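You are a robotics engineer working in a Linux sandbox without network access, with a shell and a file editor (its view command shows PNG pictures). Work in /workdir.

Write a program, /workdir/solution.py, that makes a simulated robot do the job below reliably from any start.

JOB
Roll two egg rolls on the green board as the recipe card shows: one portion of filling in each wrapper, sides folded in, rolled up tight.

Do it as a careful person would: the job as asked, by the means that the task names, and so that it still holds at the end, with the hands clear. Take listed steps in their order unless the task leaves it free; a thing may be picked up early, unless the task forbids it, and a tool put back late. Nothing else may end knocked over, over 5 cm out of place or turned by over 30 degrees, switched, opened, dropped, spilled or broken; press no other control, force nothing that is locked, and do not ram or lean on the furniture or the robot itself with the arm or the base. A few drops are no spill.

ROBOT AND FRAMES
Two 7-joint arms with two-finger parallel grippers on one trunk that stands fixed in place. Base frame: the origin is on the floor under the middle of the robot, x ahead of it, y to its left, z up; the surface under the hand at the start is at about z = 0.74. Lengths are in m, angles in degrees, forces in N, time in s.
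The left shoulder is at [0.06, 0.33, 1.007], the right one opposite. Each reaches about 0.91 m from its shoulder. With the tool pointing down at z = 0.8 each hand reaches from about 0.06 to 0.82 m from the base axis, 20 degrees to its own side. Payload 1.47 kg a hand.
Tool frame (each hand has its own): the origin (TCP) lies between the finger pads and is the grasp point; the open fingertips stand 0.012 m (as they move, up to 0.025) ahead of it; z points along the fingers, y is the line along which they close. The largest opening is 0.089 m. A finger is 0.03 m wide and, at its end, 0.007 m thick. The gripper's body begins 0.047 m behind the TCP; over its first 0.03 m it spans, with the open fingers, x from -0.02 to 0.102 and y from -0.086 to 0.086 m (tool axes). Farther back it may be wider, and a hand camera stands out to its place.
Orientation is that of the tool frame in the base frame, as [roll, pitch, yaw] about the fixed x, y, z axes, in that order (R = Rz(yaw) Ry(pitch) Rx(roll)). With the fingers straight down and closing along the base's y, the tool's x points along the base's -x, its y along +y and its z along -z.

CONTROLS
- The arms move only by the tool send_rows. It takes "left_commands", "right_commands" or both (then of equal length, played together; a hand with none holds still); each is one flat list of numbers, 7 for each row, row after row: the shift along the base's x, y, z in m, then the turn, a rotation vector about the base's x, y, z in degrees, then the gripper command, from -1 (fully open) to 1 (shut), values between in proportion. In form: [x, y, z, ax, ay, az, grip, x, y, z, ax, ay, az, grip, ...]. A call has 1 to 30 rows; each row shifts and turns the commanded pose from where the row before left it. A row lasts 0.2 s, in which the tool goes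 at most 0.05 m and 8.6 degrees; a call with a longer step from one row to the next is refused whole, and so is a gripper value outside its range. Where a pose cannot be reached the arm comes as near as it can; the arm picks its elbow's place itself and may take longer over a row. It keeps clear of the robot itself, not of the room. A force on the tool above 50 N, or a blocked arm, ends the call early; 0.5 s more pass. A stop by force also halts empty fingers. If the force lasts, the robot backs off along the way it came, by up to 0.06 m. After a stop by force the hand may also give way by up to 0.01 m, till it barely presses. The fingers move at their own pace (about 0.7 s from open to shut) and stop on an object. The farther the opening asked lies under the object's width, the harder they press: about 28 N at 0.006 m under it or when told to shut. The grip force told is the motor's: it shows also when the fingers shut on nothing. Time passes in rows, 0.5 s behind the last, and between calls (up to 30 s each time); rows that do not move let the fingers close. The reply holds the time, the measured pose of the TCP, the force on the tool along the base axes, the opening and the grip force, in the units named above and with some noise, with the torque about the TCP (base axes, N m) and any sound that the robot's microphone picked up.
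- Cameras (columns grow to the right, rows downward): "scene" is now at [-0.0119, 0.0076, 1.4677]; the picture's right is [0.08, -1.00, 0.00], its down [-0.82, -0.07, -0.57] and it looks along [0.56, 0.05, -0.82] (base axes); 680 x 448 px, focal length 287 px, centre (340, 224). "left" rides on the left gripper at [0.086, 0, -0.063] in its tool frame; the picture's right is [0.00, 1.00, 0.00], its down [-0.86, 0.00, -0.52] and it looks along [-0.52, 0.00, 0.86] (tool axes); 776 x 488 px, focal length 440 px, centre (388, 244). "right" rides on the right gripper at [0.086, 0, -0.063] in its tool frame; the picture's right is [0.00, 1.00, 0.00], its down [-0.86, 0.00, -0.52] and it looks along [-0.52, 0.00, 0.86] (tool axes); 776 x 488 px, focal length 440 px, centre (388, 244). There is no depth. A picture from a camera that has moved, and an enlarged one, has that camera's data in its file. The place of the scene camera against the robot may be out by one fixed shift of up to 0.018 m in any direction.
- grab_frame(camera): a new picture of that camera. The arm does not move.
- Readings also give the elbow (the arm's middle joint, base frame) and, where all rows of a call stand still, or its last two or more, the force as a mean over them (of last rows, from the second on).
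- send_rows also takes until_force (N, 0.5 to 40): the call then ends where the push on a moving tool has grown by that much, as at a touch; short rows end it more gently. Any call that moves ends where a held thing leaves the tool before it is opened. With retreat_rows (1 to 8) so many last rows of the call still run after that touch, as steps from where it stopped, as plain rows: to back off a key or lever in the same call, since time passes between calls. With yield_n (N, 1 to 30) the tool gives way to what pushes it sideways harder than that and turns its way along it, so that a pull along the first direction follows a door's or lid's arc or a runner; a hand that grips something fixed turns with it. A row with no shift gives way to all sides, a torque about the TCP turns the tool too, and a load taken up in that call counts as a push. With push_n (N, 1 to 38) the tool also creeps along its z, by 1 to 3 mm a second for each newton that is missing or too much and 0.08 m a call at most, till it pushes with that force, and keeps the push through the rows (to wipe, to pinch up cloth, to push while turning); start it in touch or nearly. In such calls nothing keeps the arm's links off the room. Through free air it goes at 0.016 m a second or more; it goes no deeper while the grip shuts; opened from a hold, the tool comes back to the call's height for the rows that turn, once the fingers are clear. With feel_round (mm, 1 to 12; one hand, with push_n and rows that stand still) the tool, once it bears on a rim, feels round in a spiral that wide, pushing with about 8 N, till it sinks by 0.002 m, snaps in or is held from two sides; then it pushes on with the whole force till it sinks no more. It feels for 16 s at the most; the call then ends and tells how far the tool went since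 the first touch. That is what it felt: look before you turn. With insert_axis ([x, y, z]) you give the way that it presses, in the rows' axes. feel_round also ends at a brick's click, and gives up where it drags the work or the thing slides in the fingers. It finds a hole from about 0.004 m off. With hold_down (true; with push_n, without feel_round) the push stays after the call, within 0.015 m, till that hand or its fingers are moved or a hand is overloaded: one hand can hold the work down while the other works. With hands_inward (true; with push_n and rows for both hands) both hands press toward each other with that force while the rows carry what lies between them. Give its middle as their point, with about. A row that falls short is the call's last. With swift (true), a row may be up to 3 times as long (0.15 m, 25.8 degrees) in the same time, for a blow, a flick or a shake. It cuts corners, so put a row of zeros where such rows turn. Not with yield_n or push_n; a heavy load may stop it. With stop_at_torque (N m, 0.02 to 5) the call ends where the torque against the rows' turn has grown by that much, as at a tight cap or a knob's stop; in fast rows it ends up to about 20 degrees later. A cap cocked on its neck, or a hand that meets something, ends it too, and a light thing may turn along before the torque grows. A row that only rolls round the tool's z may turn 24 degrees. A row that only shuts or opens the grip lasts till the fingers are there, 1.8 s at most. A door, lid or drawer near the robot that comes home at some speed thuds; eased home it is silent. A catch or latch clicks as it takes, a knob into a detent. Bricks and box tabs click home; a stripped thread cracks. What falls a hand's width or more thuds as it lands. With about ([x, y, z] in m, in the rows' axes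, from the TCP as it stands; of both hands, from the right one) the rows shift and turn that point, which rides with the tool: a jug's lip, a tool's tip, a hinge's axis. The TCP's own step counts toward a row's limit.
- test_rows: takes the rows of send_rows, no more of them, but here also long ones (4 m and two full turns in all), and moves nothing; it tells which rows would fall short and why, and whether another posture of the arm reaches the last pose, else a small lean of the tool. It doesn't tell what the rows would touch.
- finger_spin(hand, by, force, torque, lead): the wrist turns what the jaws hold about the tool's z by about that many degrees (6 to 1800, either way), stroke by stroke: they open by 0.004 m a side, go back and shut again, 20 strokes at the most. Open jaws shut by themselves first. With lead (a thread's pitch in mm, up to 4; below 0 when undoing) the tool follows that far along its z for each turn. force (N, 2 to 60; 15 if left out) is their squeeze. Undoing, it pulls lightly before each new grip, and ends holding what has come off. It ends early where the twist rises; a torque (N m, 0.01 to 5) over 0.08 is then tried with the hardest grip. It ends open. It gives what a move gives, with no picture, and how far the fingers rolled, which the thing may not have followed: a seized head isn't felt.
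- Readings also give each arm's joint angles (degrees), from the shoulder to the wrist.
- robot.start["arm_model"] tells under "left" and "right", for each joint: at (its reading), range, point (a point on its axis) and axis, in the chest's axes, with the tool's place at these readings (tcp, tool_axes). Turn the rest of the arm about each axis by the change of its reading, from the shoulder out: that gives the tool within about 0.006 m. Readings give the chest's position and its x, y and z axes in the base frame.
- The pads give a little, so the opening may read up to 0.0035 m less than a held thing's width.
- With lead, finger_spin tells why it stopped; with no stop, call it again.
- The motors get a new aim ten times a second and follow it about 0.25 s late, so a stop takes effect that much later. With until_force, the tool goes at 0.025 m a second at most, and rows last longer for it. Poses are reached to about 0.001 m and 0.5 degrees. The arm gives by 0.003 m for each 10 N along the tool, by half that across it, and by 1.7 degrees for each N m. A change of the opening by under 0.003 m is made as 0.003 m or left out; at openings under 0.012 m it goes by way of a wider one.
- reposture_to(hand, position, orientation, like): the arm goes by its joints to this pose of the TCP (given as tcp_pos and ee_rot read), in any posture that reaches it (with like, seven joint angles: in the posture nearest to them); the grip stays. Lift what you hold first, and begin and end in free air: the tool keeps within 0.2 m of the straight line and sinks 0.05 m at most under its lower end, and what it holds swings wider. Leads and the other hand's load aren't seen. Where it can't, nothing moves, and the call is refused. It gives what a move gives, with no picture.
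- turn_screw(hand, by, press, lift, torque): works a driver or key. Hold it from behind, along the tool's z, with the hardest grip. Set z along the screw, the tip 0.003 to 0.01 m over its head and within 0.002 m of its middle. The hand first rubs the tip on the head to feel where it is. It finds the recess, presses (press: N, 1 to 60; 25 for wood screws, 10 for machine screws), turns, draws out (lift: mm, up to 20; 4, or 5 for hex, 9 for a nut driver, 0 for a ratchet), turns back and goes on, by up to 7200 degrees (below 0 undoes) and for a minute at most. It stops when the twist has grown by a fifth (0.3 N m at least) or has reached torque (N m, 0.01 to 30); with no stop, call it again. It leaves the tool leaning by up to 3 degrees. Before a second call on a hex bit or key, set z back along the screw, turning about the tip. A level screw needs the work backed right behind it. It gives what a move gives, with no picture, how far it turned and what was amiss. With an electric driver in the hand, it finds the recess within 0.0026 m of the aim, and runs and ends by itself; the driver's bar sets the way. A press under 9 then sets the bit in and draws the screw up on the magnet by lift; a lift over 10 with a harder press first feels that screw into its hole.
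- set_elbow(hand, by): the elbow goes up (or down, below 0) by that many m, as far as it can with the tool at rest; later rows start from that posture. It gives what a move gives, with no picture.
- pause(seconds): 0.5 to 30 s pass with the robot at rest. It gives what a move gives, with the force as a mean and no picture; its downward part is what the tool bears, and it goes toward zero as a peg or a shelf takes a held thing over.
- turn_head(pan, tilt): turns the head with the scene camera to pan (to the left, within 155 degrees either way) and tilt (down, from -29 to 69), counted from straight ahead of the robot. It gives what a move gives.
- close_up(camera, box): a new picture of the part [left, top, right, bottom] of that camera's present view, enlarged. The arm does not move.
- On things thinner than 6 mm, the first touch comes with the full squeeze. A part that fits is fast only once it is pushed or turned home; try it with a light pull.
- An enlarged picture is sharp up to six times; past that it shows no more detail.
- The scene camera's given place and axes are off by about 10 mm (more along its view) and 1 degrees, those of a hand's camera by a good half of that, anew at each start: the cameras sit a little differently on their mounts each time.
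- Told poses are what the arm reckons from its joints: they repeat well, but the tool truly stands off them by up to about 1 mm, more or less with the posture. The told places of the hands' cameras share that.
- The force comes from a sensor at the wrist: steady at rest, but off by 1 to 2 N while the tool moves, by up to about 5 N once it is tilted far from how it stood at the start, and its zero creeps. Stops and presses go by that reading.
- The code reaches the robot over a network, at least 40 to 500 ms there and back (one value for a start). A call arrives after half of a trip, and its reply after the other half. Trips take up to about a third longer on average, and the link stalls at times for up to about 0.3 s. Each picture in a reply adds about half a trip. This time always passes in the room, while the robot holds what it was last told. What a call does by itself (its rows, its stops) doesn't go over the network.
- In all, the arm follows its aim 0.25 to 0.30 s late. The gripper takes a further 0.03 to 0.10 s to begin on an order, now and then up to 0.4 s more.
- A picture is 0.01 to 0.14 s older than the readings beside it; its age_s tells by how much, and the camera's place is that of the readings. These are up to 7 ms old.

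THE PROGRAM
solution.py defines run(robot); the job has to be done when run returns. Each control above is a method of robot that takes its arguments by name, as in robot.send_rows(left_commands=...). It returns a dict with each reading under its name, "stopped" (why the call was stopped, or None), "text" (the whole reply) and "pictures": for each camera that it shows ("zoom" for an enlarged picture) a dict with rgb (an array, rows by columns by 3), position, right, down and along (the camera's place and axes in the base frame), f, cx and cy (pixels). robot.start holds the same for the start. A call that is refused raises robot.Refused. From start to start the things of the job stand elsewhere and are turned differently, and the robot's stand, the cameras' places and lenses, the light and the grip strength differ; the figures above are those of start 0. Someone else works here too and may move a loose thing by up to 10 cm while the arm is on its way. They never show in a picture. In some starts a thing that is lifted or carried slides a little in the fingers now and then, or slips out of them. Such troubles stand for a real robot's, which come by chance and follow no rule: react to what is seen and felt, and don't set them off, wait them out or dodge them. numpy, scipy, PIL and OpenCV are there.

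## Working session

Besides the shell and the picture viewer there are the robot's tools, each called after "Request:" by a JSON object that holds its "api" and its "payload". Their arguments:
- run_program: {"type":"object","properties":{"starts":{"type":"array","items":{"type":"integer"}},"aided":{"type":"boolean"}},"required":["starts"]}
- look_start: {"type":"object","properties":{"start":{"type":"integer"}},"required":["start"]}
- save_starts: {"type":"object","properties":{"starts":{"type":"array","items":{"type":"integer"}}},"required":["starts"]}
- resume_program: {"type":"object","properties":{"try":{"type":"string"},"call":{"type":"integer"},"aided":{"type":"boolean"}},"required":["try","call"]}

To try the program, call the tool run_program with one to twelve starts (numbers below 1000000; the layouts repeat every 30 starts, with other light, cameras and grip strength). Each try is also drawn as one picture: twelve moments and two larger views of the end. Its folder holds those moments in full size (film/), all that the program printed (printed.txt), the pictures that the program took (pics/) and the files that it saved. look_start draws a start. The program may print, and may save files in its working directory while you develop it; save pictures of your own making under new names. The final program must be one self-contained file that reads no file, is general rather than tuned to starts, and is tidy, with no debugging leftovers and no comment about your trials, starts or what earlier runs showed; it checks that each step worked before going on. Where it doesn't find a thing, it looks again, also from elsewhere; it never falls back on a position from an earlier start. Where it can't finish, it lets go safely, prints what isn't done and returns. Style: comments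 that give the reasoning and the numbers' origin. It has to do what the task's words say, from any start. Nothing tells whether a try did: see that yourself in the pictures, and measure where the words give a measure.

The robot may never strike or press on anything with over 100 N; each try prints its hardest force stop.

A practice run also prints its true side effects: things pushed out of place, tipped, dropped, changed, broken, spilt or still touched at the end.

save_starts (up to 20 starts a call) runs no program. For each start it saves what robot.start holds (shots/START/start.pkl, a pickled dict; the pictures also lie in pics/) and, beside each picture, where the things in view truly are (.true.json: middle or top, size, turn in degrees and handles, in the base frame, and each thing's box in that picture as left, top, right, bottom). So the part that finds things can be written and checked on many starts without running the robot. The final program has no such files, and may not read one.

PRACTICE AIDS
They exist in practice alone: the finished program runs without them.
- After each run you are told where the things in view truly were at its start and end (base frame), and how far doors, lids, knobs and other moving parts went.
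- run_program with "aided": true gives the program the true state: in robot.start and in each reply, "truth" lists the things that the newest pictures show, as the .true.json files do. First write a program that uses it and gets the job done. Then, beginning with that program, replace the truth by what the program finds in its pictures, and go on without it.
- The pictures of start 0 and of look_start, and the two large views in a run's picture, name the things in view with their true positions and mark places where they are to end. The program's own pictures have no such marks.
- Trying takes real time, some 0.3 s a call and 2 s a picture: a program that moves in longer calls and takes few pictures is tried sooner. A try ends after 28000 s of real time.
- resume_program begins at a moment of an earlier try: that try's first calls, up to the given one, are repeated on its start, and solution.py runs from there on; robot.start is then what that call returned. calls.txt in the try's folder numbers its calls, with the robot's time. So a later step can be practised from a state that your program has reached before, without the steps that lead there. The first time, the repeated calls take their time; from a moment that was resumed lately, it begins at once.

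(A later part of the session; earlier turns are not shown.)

Request:
{"api": "run_program", "payload": {"starts": [15,16,17,18,19,20,21,22,23,24,25,26], "aided": false}}

```text
start 15: the program ran to its end; ended at 524 s after 267 calls; force stops 0; side effects: none; picture: runs/125_start15/film.png
truly, at the start (base frame, m): square wrapper middle [0.499, 0.314, 0.753], its own corners [[0.405, 0.434, 0.753], [0.379, 0.22, 0.753], [0.593, 0.194, 0.753], [0.619, 0.407, 0.753]], 100% lying open; square wrapper middle [0.469, 0.066, 0.753], its own corners [[0.375, 0.185, 0.753], [0.349, -0.028, 0.753], [0.562, -0.054, 0.753], [0.588, 0.159, 0.753]], 100% lying open; pork filling portion middle [0.425, -0.227, 0.756], turned -75.0 degrees; pork filling portion middle [0.492, -0.208, 0.756], turned -75.0 degrees; green rolling board middle [0.484, 0.19, 0.746], turned -97.0 degrees; square filling dish middle [0.458, -0.218, 0.746], turned -75.0 degrees; mini egg roll middle [0.56, -0.46, 0.757], turned 0.0 degrees; mini egg roll middle [0.44, -0.46, 0.757], turned 0.0 degrees; mini egg roll middle [0.56, -0.512, 0.757], turned 0.0 degrees; mini egg roll middle [0.44, -0.512, 0.757], turned 0.0 degrees; small baking sheet middle [0.5, -0.538, 0.745], turned -90.0 degrees; mini egg roll middle [0.56, -0.564, 0.757], turned 0.0 degrees; mini egg roll middle [0.44, -0.564, 0.757], turned 0.0 degrees; mini egg roll middle [0.56, -0.616, 0.757], turned 0.0 degrees; recipe card middle [0.832, 0.148, 0.873], turned -81.0 degrees
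truly, at the end (base frame, m): square wrapper middle [0.559, 0.253, 0.771], its own corners [[0.568, 0.292, 0.768], [0.589, 0.213, 0.764], [0.56, 0.252, 0.753], [0.558, 0.254, 0.753]], 13% lying open; square wrapper middle [0.55, 0.012, 0.77], its own corners [[0.576, 0.046, 0.768], [0.561, -0.026, 0.761], [0.554, 0.01, 0.753], [0.555, 0.032, 0.754]], 13% lying open; pork filling portion middle [0.563, 0.253, 0.772], turned -73.0 degrees; mini egg roll middle [0.44, -0.512, 0.757], turned 0.0 degrees; mini egg roll middle [0.44, -0.564, 0.757], turned 0.0 degrees; mini egg roll middle [0.44, -0.46, 0.757], turned 0.0 degrees; mini egg roll middle [0.44, -0.616, 0.757], turned 0.0 degrees; small baking sheet middle [0.5, -0.538, 0.745], turned -90.0 degrees; rack leg middle [0.43, -0.79, 0.783], turned -90.0 degrees; mini egg roll middle [0.56, -0.512, 0.757], turned 0.0 degrees; mini egg roll middle [0.56, -0.564, 0.757], turned 0.0 degrees; mini egg roll middle [0.56, -0.46, 0.757], turned 0.0 degrees; mini egg roll middle [0.56, -0.616, 0.757], turned 0.0 degrees; leg block middle [0.43, -0.81, 0.75], turned -90.0 degrees

start 16: the program ran to its end; ended at 773 s after 335 calls; force stops 0; side effects: none; picture: runs/125_start16/film.png
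truly, at the start (base frame, m): square wrapper middle [0.626, 0.28, 0.753], its own corners [[0.524, 0.393, 0.753], [0.513, 0.178, 0.753], [0.727, 0.166, 0.753], [0.739, 0.381, 0.753]], 100% lying open; square wrapper middle [0.612, 0.03, 0.753], its own corners [[0.511, 0.143, 0.753], [0.499, -0.071, 0.753], [0.714, -0.083, 0.753], [0.725, 0.132, 0.753]], 100% lying open; pork filling portion middle [0.509, -0.209, 0.756], turned -91.0 degrees; pork filling portion middle [0.579, -0.21, 0.756], turned -91.0 degrees; square filling dish middle [0.544, -0.209, 0.746], turned -91.0 degrees; green rolling board middle [0.619, 0.155, 0.746], turned -93.0 degrees
truly, at the end (base frame, m): square wrapper middle [0.679, 0.29, 0.769], its own corners [[0.684, 0.328, 0.775], [0.713, 0.253, 0.773], [0.701, 0.295, 0.755], [0.698, 0.298, 0.755]], 13% lying open; square wrapper middle [0.683, -0.025, 0.771], its own corners [[0.705, 0.018, 0.78], [0.696, -0.066, 0.771], [0.699, -0.024, 0.755], [0.697, -0.021, 0.755]], 13% lying open; mini egg roll middle [0.54, -0.51, 0.757], turned 0.0 degrees; mini egg roll middle [0.54, -0.562, 0.757], turned 0.0 degrees; mini egg roll middle [0.54, -0.614, 0.757], turned 0.0 degrees; mini egg roll middle [0.54, -0.666, 0.757], turned 0.0 degrees; small baking sheet middle [0.6, -0.588, 0.745], turned -90.0 degrees; rack leg middle [0.53, -0.8, 0.783], turned -90.0 degrees

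start 17: the program ran to its end; ended at 509 s after 263 calls; force stops 0; side effects: none; picture: runs/125_start17/film.png
truly, at the start (base frame, m): square wrapper middle [0.396, 0.31, 0.753], its own corners [[0.299, 0.427, 0.753], [0.279, 0.213, 0.753], [0.493, 0.193, 0.753], [0.513, 0.407, 0.753]], 100% lying open; square wrapper middle [0.372, 0.062, 0.753], its own corners [[0.275, 0.179, 0.753], [0.255, -0.036, 0.753], [0.47, -0.056, 0.753], [0.49, 0.159, 0.753]], 100% lying open; pork filling portion middle [0.308, -0.204, 0.756], turned -86.0 degrees; pork filling portion middle [0.378, -0.199, 0.756], turned -86.0 degrees; green rolling board middle [0.384, 0.186, 0.746], turned -95.0 degrees; square filling dish middle [0.343, -0.202, 0.746], turned -86.0 degrees; recipe card middle [0.669, 0.129, 0.873], turned -90.0 degrees; mini egg roll middle [0.46, -0.46, 0.757], turned 0.0 degrees; mini egg roll middle [0.34, -0.46, 0.757], turned 0.0 degrees
truly, at the end (base frame, m): square wrapper middle [0.442, 0.24, 0.771], its own corners [[0.443, 0.291, 0.779], [0.469, 0.221, 0.771], [0.453, 0.243, 0.755], [0.45, 0.246, 0.755]], 12% lying open; square wrapper middle [0.445, 0.008, 0.77], its own corners [[0.47, 0.051, 0.773], [0.46, -0.022, 0.769], [0.455, 0.006, 0.755], [0.452, 0.009, 0.755]], 13% lying open; mini egg roll middle [0.34, -0.512, 0.757], turned 0.0 degrees; mini egg roll middle [0.34, -0.564, 0.757], turned 0.0 degrees; mini egg roll middle [0.34, -0.46, 0.757], turned 0.0 degrees; mini egg roll middle [0.34, -0.616, 0.757], turned 0.0 degrees; small baking sheet middle [0.4, -0.538, 0.745], turned -90.0 degrees; mini egg roll middle [0.46, -0.512, 0.757], turned 0.0 degrees; mini egg roll middle [0.46, -0.564, 0.757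], turned 0.0 degrees; rack leg middle [0.33, -0.75, 0.783], turned -90.0 degrees; mini egg roll middle [0.46, -0.46, 0.757], turned 0.0 degrees; mini egg roll middle [0.46, -0.616, 0.757], turned 0.0 degrees; leg block middle [0.33, -0.81, 0.75], turned -90.0 degrees; square filling dish middle [0.343, -0.202, 0.746], turned -86.0 degrees

start 18: the program ran to its end; ended at 573 s after 312 calls; force stops 0; side effects: none; picture: runs/125_start18/film.png
truly, at the start (base frame, m): square wrapper middle [0.472, 0.236, 0.753], its own corners [[0.352, 0.33, 0.753], [0.379, 0.117, 0.753], [0.592, 0.143, 0.753], [0.566, 0.356, 0.753]], 100% lying open; square wrapper middle [0.503, -0.012, 0.753], its own corners [[0.383, 0.082, 0.753], [0.41, -0.132, 0.753], [0.623, -0.105, 0.753], [0.596, 0.108, 0.753]], 100% lying open; pork filling portion middle [0.423, -0.315, 0.756], turned -65.0 degrees; pork filling portion middle [0.487, -0.286, 0.756], turned -65.0 degrees; green rolling board middle [0.488, 0.112, 0.746], turned -83.0 degrees; square filling dish middle [0.455, -0.3, 0.746], turned -65.0 degrees; mini egg roll middle [0.44, -0.56, 0.757], turned 0.0 degrees
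truly, at the end (base frame, m): square wrapper middle [0.535, 0.244, 0.77], its own corners [[0.542, 0.284, 0.773], [0.563, 0.211, 0.768], [0.551, 0.248, 0.755], [0.55, 0.25, 0.755]], 12% lying open; square wrapper middle [0.575, -0.032, 0.769], its own corners [[0.588, 0.003, 0.769], [0.6, -0.08, 0.771], [0.595, -0.031, 0.755], [0.595, -0.029, 0.755]], 13% lying open; mini egg roll middle [0.44, -0.56, 0.757], turned 0.0 degrees; mini egg roll middle [0.44, -0.612, 0.757], turned 0.0 degrees; mini egg roll middle [0.44, -0.664, 0.757], turned 0.0 degrees; mini egg roll middle [0.44, -0.716, 0.757], turned 0.0 degrees; small baking sheet middle [0.5, -0.638, 0.745], turned -90.0 degrees; mini egg roll middle [0.56, -0.56, 0.757], turned 0.0 degrees; mini egg roll middle [0.56, -0.612, 0.757], turned 0.0 degrees; square filling dish middle [0.455, -0.3, 0.746], turned -65.0 degrees; mini egg roll middle [0.56, -0.664, 0.757], turned 0.0 degrees; mini egg roll middle [0.56, -0.716, 0.757], turned 0.0 degrees

start 19: the program ran to its end; ended at 136 s after 69 calls; force stops 0; side effects: none; picture: runs/125_start19/film.png
truly, at the start (base frame, m): square wrapper middle [0.507, 0.237, 0.753], its own corners [[0.411, 0.355, 0.753], [0.389, 0.141, 0.753], [0.603, 0.119, 0.753], [0.625, 0.333, 0.753]], 100% lying open; square wrapper middle [0.481, -0.012, 0.753], its own corners [[0.385, 0.106, 0.753], [0.363, -0.108, 0.753], [0.577, -0.13, 0.753], [0.599, 0.084, 0.753]], 100% lying open; pork filling portion middle [0.432, -0.341, 0.756], turned -68.0 degrees; pork filling portion middle [0.497, -0.315, 0.756], turned -68.0 degrees; square filling dish middle [0.465, -0.328, 0.746], turned -68.0 degrees; green rolling board middle [0.494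, 0.113, 0.746], turned -96.0 degrees; mini egg roll middle [0.44, -0.56, 0.757], turned 0.0 degrees
truly, at the end (base frame, m): square wrapper middle [0.507, 0.237, 0.753], its own corners [[0.411, 0.355, 0.753], [0.389, 0.141, 0.753], [0.603, 0.119, 0.753], [0.625, 0.333, 0.753]], 100% lying open; square wrapper middle [0.481, -0.012, 0.753], its own corners [[0.385, 0.106, 0.753], [0.363, -0.108, 0.753], [0.577, -0.13, 0.753], [0.599, 0.084, 0.753]], 100% lying open; pork filling portion middle [0.432, -0.341, 0.756], turned -68.0 degrees; pork filling portion middle [0.418, 0.099, 0.765], turned -105.0 degrees; mini egg roll middle [0.44, -0.56, 0.757], turned 0.0 degrees; mini egg roll middle [0.44, -0.612, 0.757], turned 0.0 degrees; small baking sheet middle [0.5, -0.638, 0.745], turned -90.0 degrees; mini egg roll middle [0.56, -0.56, 0.757], turned 0.0 degrees; square filling dish middle [0.465, -0.328, 0.746], turned -68.0 degrees; mini egg roll middle [0.56, -0.612, 0.757], turned 0.0 degrees
Not done: the left roll: the wrapper does not lie flat and in sight
Not done: the right roll: the green board with its wrappers is not in sight

start 20: the program ran to its end; ended at 525 s after 246 calls; force stops 0; side effects: none; picture: runs/125_start20/film.png
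truly, at the start (base frame, m): square wrapper middle [0.558, 0.19, 0.753], its own corners [[0.45, 0.297, 0.753], [0.451, 0.082, 0.753], [0.666, 0.083, 0.753], [0.665, 0.298, 0.753]], 100% lying open; square wrapper middle [0.56, -0.06, 0.753], its own corners [[0.452, 0.047, 0.753], [0.453, -0.168, 0.753], [0.668, -0.167, 0.753], [0.667, 0.048, 0.753]], 100% lying open; pork filling portion middle [0.462, -0.315, 0.756], turned -93.0 degrees; pork filling portion middle [0.532, -0.318, 0.756], turned -93.0 degrees; square filling dish middle [0.497, -0.316, 0.746], turned -93.0 degrees; green rolling board middle [0.559, 0.065, 0.746], turned -90.0 degrees; mini egg roll middle [0.49, -0.56, 0.757], turned 0.0 degrees
truly, at the end (base frame, m): square wrapper middle [0.642, 0.144, 0.771], its own corners [[0.666, 0.179, 0.769], [0.66, 0.102, 0.771], [0.656, 0.145, 0.755], [0.652, 0.148, 0.755]], 13% lying open; square wrapper middle [0.642, -0.055, 0.771], its own corners [[0.661, -0.024, 0.769], [0.663, -0.088, 0.771], [0.652, -0.054, 0.755], [0.649, -0.051, 0.755]], 13% lying open; mini egg roll middle [0.49, -0.56, 0.757], turned 0.0 degrees; mini egg roll middle [0.49, -0.612, 0.757], turned 0.0 degrees; mini egg roll middle [0.49, -0.664, 0.757], turned 0.0 degrees; mini egg roll middle [0.49, -0.716, 0.757], turned 0.0 degrees; small baking sheet middle [0.55, -0.638, 0.745], turned -90.0 degrees; square filling dish middle [0.497, -0.316, 0.746], turned -93.0 degrees; mini egg roll middle [0.61, -0.56, 0.757], turned 0.0 degrees; mini egg roll middle [0.61, -0.612, 0.757], turned 0.0 degrees

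start 21: the program ran to its end; ended at 501 s after 245 calls; force stops 0; side effects: none; picture: runs/125_start21/film.png
truly, at the start (base frame, m): square wrapper middle [0.547, 0.202, 0.753], its own corners [[0.441, 0.311, 0.753], [0.438, 0.096, 0.753], [0.653, 0.094, 0.753], [0.656, 0.309, 0.753]], 100% lying open; square wrapper middle [0.544, -0.048, 0.753], its own corners [[0.437, 0.061, 0.753], [0.435, -0.154, 0.753], [0.65, -0.156, 0.753], [0.652, 0.059, 0.753]], 100% lying open; pork filling portion middle [0.504, -0.33, 0.756], turned -119.0 degrees; pork filling portion middle [0.565, -0.364, 0.756], turned -119.0 degrees; square filling dish middle [0.534, -0.347, 0.746], turned -119.0 degrees; green rolling board middle [0.545, 0.077, 0.746], turned -91.0 degrees; mini egg roll middle [0.49, -0.61, 0.757], turned 0.0 degrees; mini egg roll middle [0.61, -0.61, 0.757], turned 0.0 degrees; mini egg roll middle [0.49, -0.662, 0.757], turned 0.0 degrees; mini egg roll middle [0.61, -0.662, 0.757], turned 0.0 degrees; small baking sheet middle [0.55, -0.688, 0.745], turned -90.0 degrees; mini egg roll middle [0.49, -0.714, 0.757], turned 0.0 degrees; mini egg roll middle [0.61, -0.714, 0.757], turned 0.0 degrees; mini egg roll middle [0.49, -0.766, 0.757], turned 0.0 degrees
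truly, at the end (base frame, m): square wrapper middle [0.623, 0.177, 0.77], its own corners [[0.638, 0.227, 0.779], [0.642, 0.143, 0.766], [0.638, 0.182, 0.755], [0.637, 0.184, 0.755]], 13% lying open; square wrapper middle [0.633, -0.056, 0.77], its own corners [[0.652, -0.028, 0.763], [0.654, -0.109, 0.764], [0.635, -0.057, 0.753], [0.635, -0.053, 0.753]], 13% lying open; mini egg roll middle [0.49, -0.61, 0.757], turned 0.0 degrees; mini egg roll middle [0.49, -0.662, 0.757], turned 0.0 degrees; mini egg roll middle [0.49, -0.714, 0.757], turned 0.0 degrees; mini egg roll middle [0.49, -0.766, 0.757], turned 0.0 degrees; square filling dish middle [0.534, -0.347, 0.746], turned -119.0 degrees; small baking sheet middle [0.55, -0.688, 0.745], turned -90.0 degrees; mini egg roll middle [0.61, -0.61, 0.757], turned 0.0 degrees; mini egg roll middle [0.61, -0.662, 0.757], turned 0.0 degrees

start 22: the program ran to its end; ended at 876 s after 432 calls; force stops 0; side effects: none; picture: runs/125_start22/film.png
truly, at the start (base frame, m): square wrapper middle [0.557, 0.248, 0.753], its own corners [[0.446, 0.351, 0.753], [0.453, 0.136, 0.753], [0.668, 0.144, 0.753], [0.661, 0.359, 0.753]], 100% lying open; square wrapper middle [0.566, -0.002, 0.753], its own corners [[0.454, 0.101, 0.753], [0.462, -0.113, 0.753], [0.677, -0.106, 0.753], [0.669, 0.109, 0.753]], 100% lying open; pork filling portion middle [0.565, -0.249, 0.756], turned -112.0 degrees; pork filling portion middle [0.63, -0.275, 0.756], turned -112.0 degrees; green rolling board middle [0.561, 0.123, 0.746], turned -88.0 degrees; recipe card middle [0.871, 0.174, 0.873], turned -88.0 degrees; square filling dish middle [0.597, -0.262, 0.746], turned -112.0 degrees
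truly, at the end (base frame, m): square wrapper middle [0.795, 0.211, 0.763], its own corners [[0.821, 0.241, 0.756], [0.807, 0.125, 0.759], [0.848, 0.237, 0.755], [0.849, 0.237, 0.756]], 31% lying open; square wrapper middle [0.746, -0.05, 0.771], its own corners [[0.762, -0.018, 0.785], [0.762, -0.08, 0.781], [0.764, -0.049, 0.756], [0.762, -0.043, 0.755]], 13% lying open; mini egg roll middle [0.49, -0.51, 0.757], turned 0.0 degrees; mini egg roll middle [0.49, -0.562, 0.757], turned 0.0 degrees; mini egg roll middle [0.49, -0.614, 0.757], turned 0.0 degrees; mini egg roll middle [0.49, -0.666, 0.757], turned 0.0 degrees; small baking sheet middle [0.55, -0.588, 0.745], turned -90.0 degrees; mini egg roll middle [0.61, -0.51, 0.757], turned 0.0 degrees; mini egg roll middle [0.61, -0.562, 0.757], turned 0.0 degrees; mini egg roll middle [0.61, -0.614, 0.757], turned 0.0 degrees; rack leg middle [0.48, -0.84, 0.783], turned -90.0 degrees
Not done: the left roll: the left arm does not reach [0.819 0.201 0.786]

start 23: the program ran to its end; ended at 636 s after 294 calls; force stops 0; side effects: none; picture: runs/125_start23/film.png
truly, at the start (base frame, m): square wrapper middle [0.385, 0.252, 0.753], its own corners [[0.269, 0.351, 0.753], [0.285, 0.137, 0.753], [0.5, 0.153, 0.753], [0.484, 0.367, 0.753]], 100% lying open; square wrapper middle [0.403, 0.003, 0.753], its own corners [[0.288, 0.102, 0.753], [0.304, -0.112, 0.753], [0.518, -0.096, 0.753], [0.502, 0.118, 0.753]], 100% lying open; pork filling portion middle [0.338, -0.28, 0.756], turned -116.0 degrees; pork filling portion middle [0.401, -0.311, 0.756], turned -116.0 degrees; square filling dish middle [0.369, -0.295, 0.746], turned -116.0 degrees; recipe card middle [0.697,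 -0.052, 0.873], turned -82.0 degrees; green rolling board middle [0.394, 0.128, 0.746], turned -86.0 degrees; mini egg roll middle [0.46, -0.56, 0.757], turned 0.0 degrees; mini egg roll middle [0.34, -0.56, 0.757], turned 0.0 degrees; mini egg roll middle [0.46, -0.612, 0.757], turned 0.0 degrees; mini egg roll middle [0.34, -0.612, 0.757], turned 0.0 degrees
truly, at the end (base frame, m): square wrapper middle [0.445, 0.253, 0.77], its own corners [[0.441, 0.304, 0.778], [0.474, 0.228, 0.764], [0.455, 0.258, 0.755], [0.452, 0.261, 0.755]], 13% lying open; square wrapper middle [0.48, -0.044, 0.77], its own corners [[0.498, -0.016, 0.77], [0.502, -0.087, 0.775], [0.491, -0.039, 0.755], [0.49, -0.035, 0.755]], 13% lying open; mini egg roll middle [0.34, -0.56, 0.757], turned 0.0 degrees; mini egg roll middle [0.34, -0.612, 0.757], turned 0.0 degrees; mini egg roll middle [0.34, -0.664, 0.757], turned 0.0 degrees; small baking sheet middle [0.4, -0.638, 0.745], turned -90.0 degrees; mini egg roll middle [0.46, -0.56, 0.757], turned 0.0 degrees; mini egg roll middle [0.34, -0.716, 0.757], turned 0.0 degrees; mini egg roll middle [0.46, -0.612, 0.757], turned 0.0 degrees; mini egg roll middle [0.46, -0.664, 0.757], turned 0.0 degrees; mini egg roll middle [0.46, -0.716, 0.757], turned 0.0 degrees; square filling dish middle [0.369, -0.295, 0.746], turned -116.0 degrees

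start 24: the program ran to its end; ended at 568 s after 294 calls; force stops 0; side effects: none; picture: runs/125_start24/film.png
truly, at the start (base frame, m): square wrapper middle [0.547, 0.155, 0.753], its own corners [[0.432, 0.254, 0.753], [0.449, 0.04, 0.753], [0.663, 0.056, 0.753], [0.646, 0.271, 0.753]], 100% lying open; square wrapper middle [0.567, -0.094, 0.753], its own corners [[0.451, 0.005, 0.753], [0.468, -0.21, 0.753], [0.682, -0.193, 0.753], [0.666, 0.021, 0.753]], 100% lying open; pork filling portion middle [0.513, -0.358, 0.756], turned -92.0 degrees; pork filling portion middle [0.583, -0.36, 0.756], turned -92.0 degrees; green rolling board middle [0.557, 0.031, 0.746], turned -86.0 degrees; square filling dish middle [0.548, -0.359, 0.746], turned -92.0 degrees
truly, at the end (base frame, m): square wrapper middle [0.63, 0.161, 0.77], its own corners [[0.646, 0.211, 0.772], [0.653, 0.132, 0.766], [0.635, 0.157, 0.754], [0.635, 0.16, 0.754]], 13% lying open; square wrapper middle [0.646, -0.093, 0.771], its own corners [[0.662, -0.06, 0.772], [0.663, -0.145, 0.775], [0.658, -0.094, 0.754], [0.657, -0.091, 0.755]], 13% lying open; mini egg roll middle [0.49, -0.61, 0.757], turned 0.0 degrees; mini egg roll middle [0.49, -0.662, 0.757], turned 0.0 degrees; mini egg roll middle [0.49, -0.714, 0.757], turned 0.0 degrees; mini egg roll middle [0.49, -0.766, 0.757], turned 0.0 degrees; small baking sheet middle [0.55, -0.688, 0.745], turned -90.0 degrees; square filling dish middle [0.548, -0.359, 0.746], turned -92.0 degrees; mini egg roll middle [0.61, -0.61, 0.757], turned 0.0 degrees; mini egg roll middle [0.61, -0.662, 0.757], turned 0.0 degrees

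start 25: the program ran to its end; ended at 571 s after 304 calls; force stops 0; side effects: none; picture: runs/125_start25/film.png
truly, at the start (base frame, m): square wrapper middle [0.441, 0.295, 0.753], its own corners [[0.333, 0.402, 0.753], [0.334, 0.187, 0.753], [0.549, 0.188, 0.753], [0.548, 0.403, 0.753]], 100% lying open; square wrapper middle [0.442, 0.045, 0.753], its own corners [[0.334, 0.152, 0.753], [0.335, -0.063, 0.753], [0.55, -0.062, 0.753], [0.549, 0.153, 0.753]], 100% lying open; pork filling portion middle [0.486, -0.299, 0.756], turned -58.0 degrees; pork filling portion middle [0.545, -0.262, 0.756], turned -58.0 degrees; green rolling board middle [0.441, 0.17, 0.746], turned -90.0 degrees; square filling dish middle [0.516, -0.28, 0.746], turned -58.0 degrees; recipe card middle [0.776, 0.186, 0.873], turned -80.0 degrees; mini egg roll middle [0.39, -0.51, 0.757], turned 0.0 degrees; mini egg roll middle [0.51, -0.51, 0.757], turned 0.0 degrees
truly, at the end (base frame, m): square wrapper middle [0.491, 0.275, 0.771], its own corners [[0.485, 0.322, 0.784], [0.518, 0.254, 0.774], [0.509, 0.282, 0.755], [0.506, 0.285, 0.755]], 12% lying open; square wrapper middle [0.53, 0.007, 0.77], its own corners [[0.556, 0.057, 0.753], [0.538, -0.049, 0.76], [0.525, 0.015, 0.753], [0.522, 0.018, 0.753]], 15% lying open; mini egg roll middle [0.39, -0.51, 0.757], turned 0.0 degrees; mini egg roll middle [0.39, -0.562, 0.757], turned 0.0 degrees; mini egg roll middle [0.39, -0.614, 0.757], turned 0.0 degrees; mini egg roll middle [0.39, -0.666, 0.757], turned 0.0 degrees; small baking sheet middle [0.45, -0.588, 0.745], turned -90.0 degrees; mini egg roll middle [0.51, -0.51, 0.757], turned 0.0 degrees; mini egg roll middle [0.51, -0.562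, 0.757], turned 0.0 degrees; mini egg roll middle [0.51, -0.614, 0.757], turned 0.0 degrees; mini egg roll middle [0.51, -0.666, 0.757], turned 0.0 degrees; square filling dish middle [0.516, -0.28, 0.746], turned -58.0 degrees

start 26: the program ran to its end; ended at 701 s after 318 calls; force stops 0; side effects: none; picture: runs/125_start26/film.png
truly, at the start (base frame, m): square wrapper middle [0.509, 0.323, 0.753], its own corners [[0.417, 0.445, 0.753], [0.387, 0.232, 0.753], [0.6, 0.202, 0.753], [0.63, 0.415, 0.753]], 100% lying open; square wrapper middle [0.474, 0.076, 0.753], its own corners [[0.382, 0.197, 0.753], [0.353, -0.016, 0.753], [0.566, -0.046, 0.753], [0.595, 0.167, 0.753]], 100% lying open; pork filling portion middle [0.586, -0.216, 0.756], turned -90.0 degrees; pork filling portion middle [0.656, -0.216, 0.756], turned -90.0 degrees; rack leg middle [0.43, -0.75, 0.783], turned -90.0 degrees; mini egg roll middle [0.44, -0.616, 0.757], turned 0.0 degrees; rack leg middle [0.43, -0.79, 0.783], turned -90.0 degrees; mini egg roll middle [0.44, -0.564, 0.757], turned 0.0 degrees; mini egg roll middle [0.56, -0.616, 0.757], turned 0.0 degrees; green rolling board middle [0.491, 0.199, 0.746], turned -98.0 degrees; mini egg roll middle [0.56, -0.564, 0.757], turned 0.0 degrees; mini egg roll middle [0.44, -0.512, 0.757], turned 0.0 degrees; leg block middle [0.43, -0.81, 0.75], turned -90.0 degrees; small baking sheet middle [0.5, -0.538, 0.745], turned -90.0 degrees; mini egg roll middle [0.56, -0.512, 0.757], turned 0.0 degrees; mini egg roll middle [0.44, -0.46, 0.757], turned 0.0 degrees
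truly, at the end (base frame, m): square wrapper middle [0.549, 0.268, 0.77], its own corners [[0.554, 0.308, 0.771], [0.58, 0.242, 0.771], [0.567, 0.27, 0.755], [0.564, 0.273, 0.756]], 13% lying open; square wrapper middle [0.544, 0.022, 0.77], its own corners [[0.567, 0.059, 0.778], [0.552, -0.044, 0.765], [0.565, 0.022, 0.755], [0.562, 0.024, 0.755]], 13% lying open; pork filling portion middle [0.552, 0.269, 0.774], turned -69.0 degrees; mini egg roll middle [0.44, -0.512, 0.757], turned 0.0 degrees; mini egg roll middle [0.44, -0.564, 0.757], turned 0.0 degrees; mini egg roll middle [0.44, -0.46, 0.757], turned 0.0 degrees; mini egg roll middle [0.44, -0.616, 0.757], turned 0.0 degrees; small baking sheet middle [0.5, -0.538, 0.745], turned -90.0 degrees; mini egg roll middle [0.56, -0.512, 0.757], turned 0.0 degrees; mini egg roll middle [0.56, -0.564, 0.757], turned 0.0 degrees; mini egg roll middle [0.56, -0.46, 0.757], turned 0.0 degrees; mini egg roll middle [0.56, -0.616, 0.757], turned 0.0 degrees; leg block middle [0.43, -0.81, 0.75], turned -90.0 degrees
```

```bash
cd /workdir; ls runs/125_start19 runs/125_start19/pics; cat runs/125_start19/calls.txt | cut -c1-200 | tail -45
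```

```text
runs/125_start19:
calls.txt
film
film.png
pics
printed.txt
solution.py

runs/125_start19/pics:
000_left.json
000_left.png
000_right.json
000_right.png
000_scene.json
000_scene.png
005_scene.json
005_scene.png
007_left.json
007_left.png
010_left.json
010_left.png
012_left.json
012_left.png
016_right.json
016_right.png
019_right.json
019_right.png
021_right.json
021_right.png
025_left.json
025_left.png
029_right.json
029_right.png
049_left.json
049_left.png
065_left.json
065_left.png
068_scene.json
068_scene.png
070_left.json
070_left.png
073_scene.json
073_scene.png
075_left.json
075_left.png
078_scene.json
078_scene.png
080_right.json
080_right.png
083_scene.json
083_scene.png
085_scene.json
085_scene.png
087_scene.json
087_scene.png
089_scene.json
089_scene.png
25 57.2 s send_rows
26 58.0 s send_rows
27 59.0 s send_rows
28 60.0 s send_rows
29 61.4 s send_rows
30 62.4 s send_rows
31 66.6 s send_rows
32 70.4 s send_rows
33 71.8 s send_rows
34 73.0 s send_rows
35 77.6 s send_rows
36 81.6 s send_rows
37 81.7 s grab_frame
38 82.9 s send_rows
39 86.9 s send_rows
40 88.3 s send_rows
41 89.7 s send_rows
42 90.6 s send_rows
43 91.6 s send_rows
44 95.0 s send_rows
45 98.8 s send_rows
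46 100.0 s send_rows
47 101.4 s send_rows
48 105.4 s send_rows
49 105.5 s grab_frame
50 108.6 s send_rows
51 108.7 s grab_frame
52 112.3 s send_rows
53 112.4 s grab_frame
54 115.9 s send_rows
55 116.0 s grab_frame
56 119.7 s send_rows
57 119.7 s grab_frame
58 123.2 s send_rows
59 123.3 s grab_frame
60 127.3 s send_rows
61 127.4 s grab_frame
62 131.3 s send_rows
63 131.4 s grab_frame
64 132.7 s turn_head
65 132.8 s grab_frame
66 134.3 s turn_head
67 134.4 s grab_frame
68 136.2 s turn_head
69 136.3 s grab_frame
```

View /workdir/runs/125_start19/film.png

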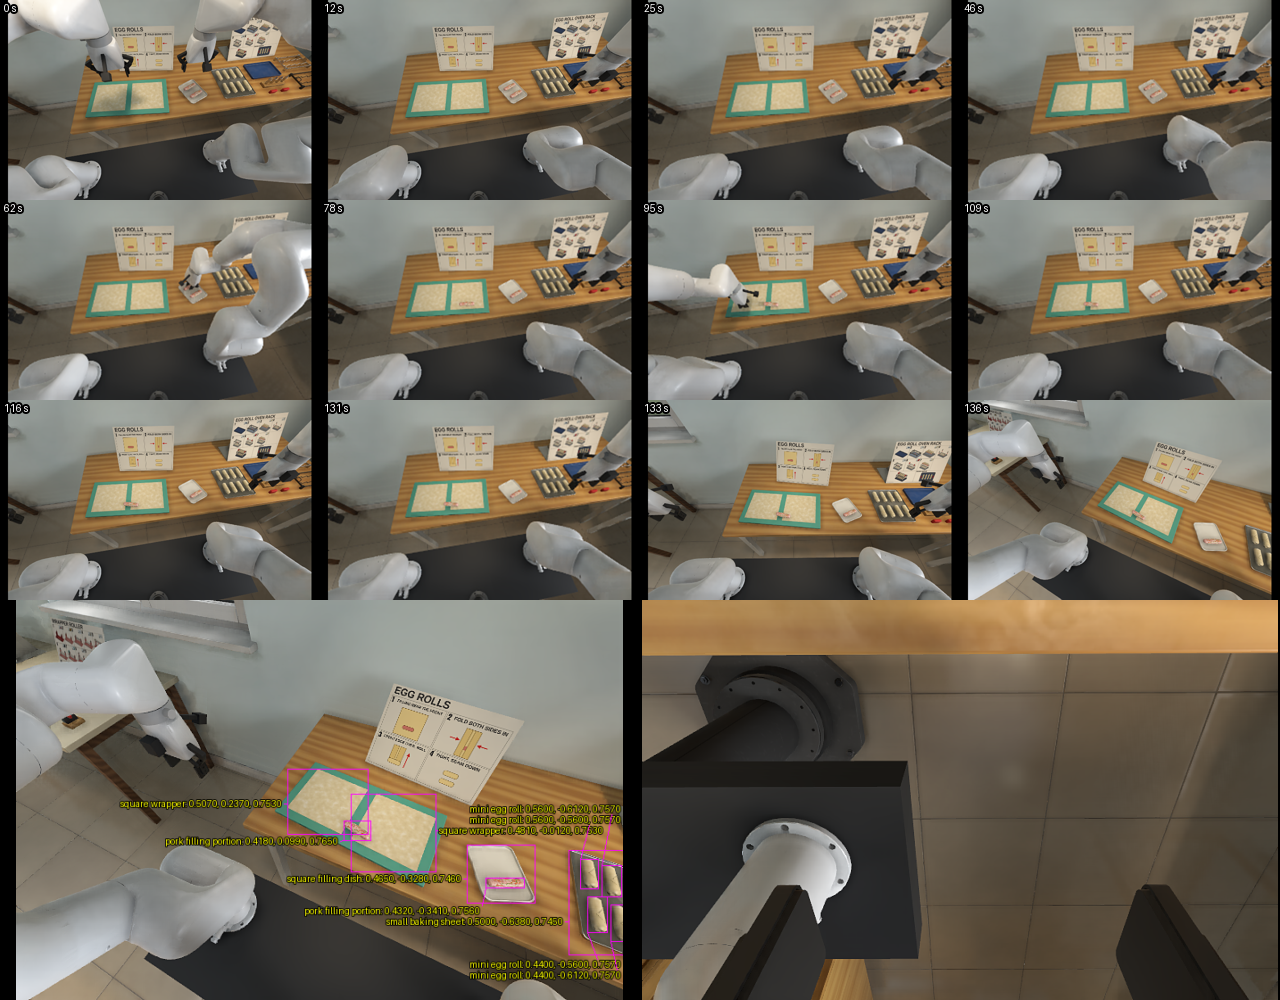

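View /workdir/runs/125_start22/film.png

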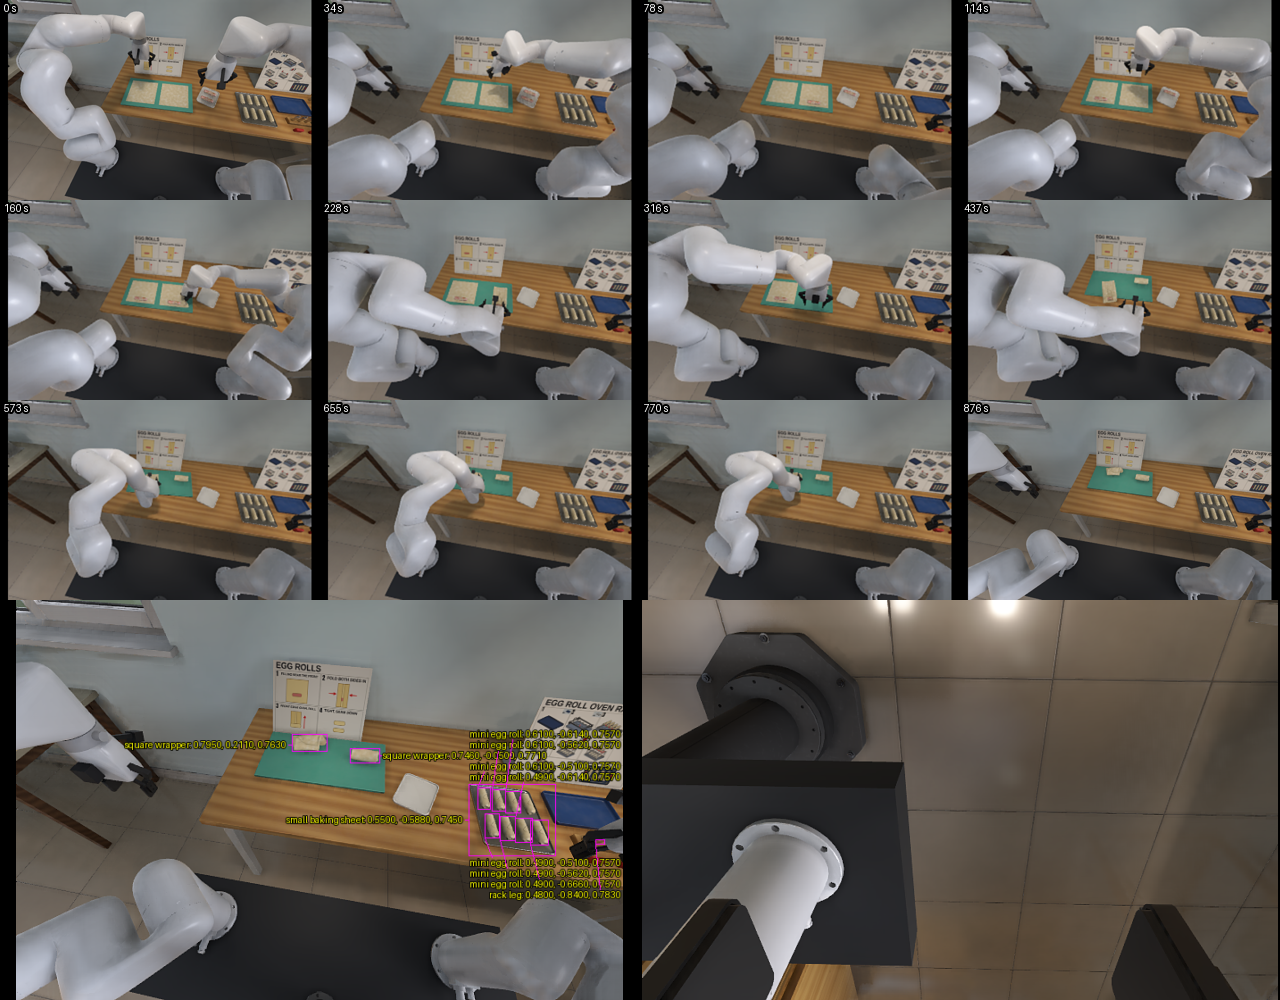

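```bash
cd /workdir; ls runs/125_start22/pics | grep png | tr '\n' ' '; cat > /tmp/mont.py <<'PY'
import sys,glob,cv2,numpy as np
run=sys.argv[1]; names=sys.argv[3:]; cols=int(sys.argv[2])
fs=[f for f in sorted(glob.glob(f'/workdir/runs/{run}/pics/*.png'))]
if names[0].startswith('>'):
    lo=int(names[0][1:]); hi=int(names[1]) if len(names)>1 else 9999; fs=[f for f in fs if lo<=int(f.split('/')[-1][:3])<=hi]
else: fs=[f for f in fs if f.split('/')[-1][:3] in names]
w=1600//cols; h=int(w*488/776)
ims=[]
for f in fs:
    im=cv2.resize(cv2.imread(f),(w,h),interpolation=cv2.INTER_AREA); cv2.putText(im,f.split('/')[-1][:-4],(4,16),0,0.55,(0,255,255),2); ims.append(im)
while len(ims)%cols: ims.append(np.zeros_like(ims[0]))
cv2.imwrite('/tmp/m.png',np.vstack([np.hstack(ims[i:i+cols]) for i in range(0,len(ims),cols)]))
PY
python3 /tmp/mont.py 125_start22 5 '>230'; cp /tmp/m.png /tmp/m22.png; python3 /tmp/mont.py 125_start19 3 049 065 068 070 075 080; cp /tmp/m.png /tmp/m19.png; cat dev2/ends.py; cat runs/125_start19/pics/065_left.json
```

```text
000_left.png 000_right.png 000_scene.png 005_scene.png 007_left.png 010_left.png 012_left.png 016_right.png 019_right.png 021_right.png 025_left.png 029_right.png 046_left.png 063_left.png 067_right.png 069_right.png 072_scene.png 074_right.png 089_right.png 100_right.png 112_right.png 138_left.png 147_left.png 162_left.png 176_left.png 188_left.png 193_left.png 204_left.png 214_left.png 237_left.png 246_left.png 250_scene.png 259_left.png 271_left.png 283_left.png 288_scene.png 302_left.png 315_left.png 327_left.png 341_left.png 353_left.png 357_scene.png 366_left.png 374_left.png 384_left.png 396_left.png 406_left.png 418_left.png 425_left.png 438_left.png 440_left.png 452_left.png 465_left.png 478_left.png 480_left.png import sys,glob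,cv2,numpy as np
run=sys.argv[1]
ds=sorted(glob.glob('/workdir/runs/%s_*'%run),key=lambda x:int(x.split('start')[1]))
tiles=[]
for d in ds:
    for t in 'RL':
        fs=sorted(glob.glob(d+'/%s[0-9][0-9].jpg'%t))
        if t=='L' and len(fs)>1: fs=fs[:-1]
        if not fs: im=np.zeros((200,320,3),np.uint8)
        else:
            im=cv2.imread(fs[-1]); im=im[245:470,208:568]; im=cv2.resize(im,(320,200))
        cv2.putText(im,d.split('start')[1]+t+(fs[-1][-6:-4] if fs else ''),(4,16),0,.55,(0,0,255),2)
        tiles.append(im)
while len(tiles)%4: tiles.append(np.zeros_like(tiles[0]))
cv2.imwrite('/tmp/m.png',np.vstack([np.hstack(tiles[i:i+4]) for i in range(0,len(tiles),4)]))
{"position": [0.5653, 0.2307, 1.049], "right": [-0.0978, -0.9952, -0.0049], "down": [-0.9558, 0.0926, 0.279], "along": [-0.2772, 0.032, -0.9603], "f": 440.3, "cx": 388.0, "cy": 244.0, "age_s": 0.049}
```

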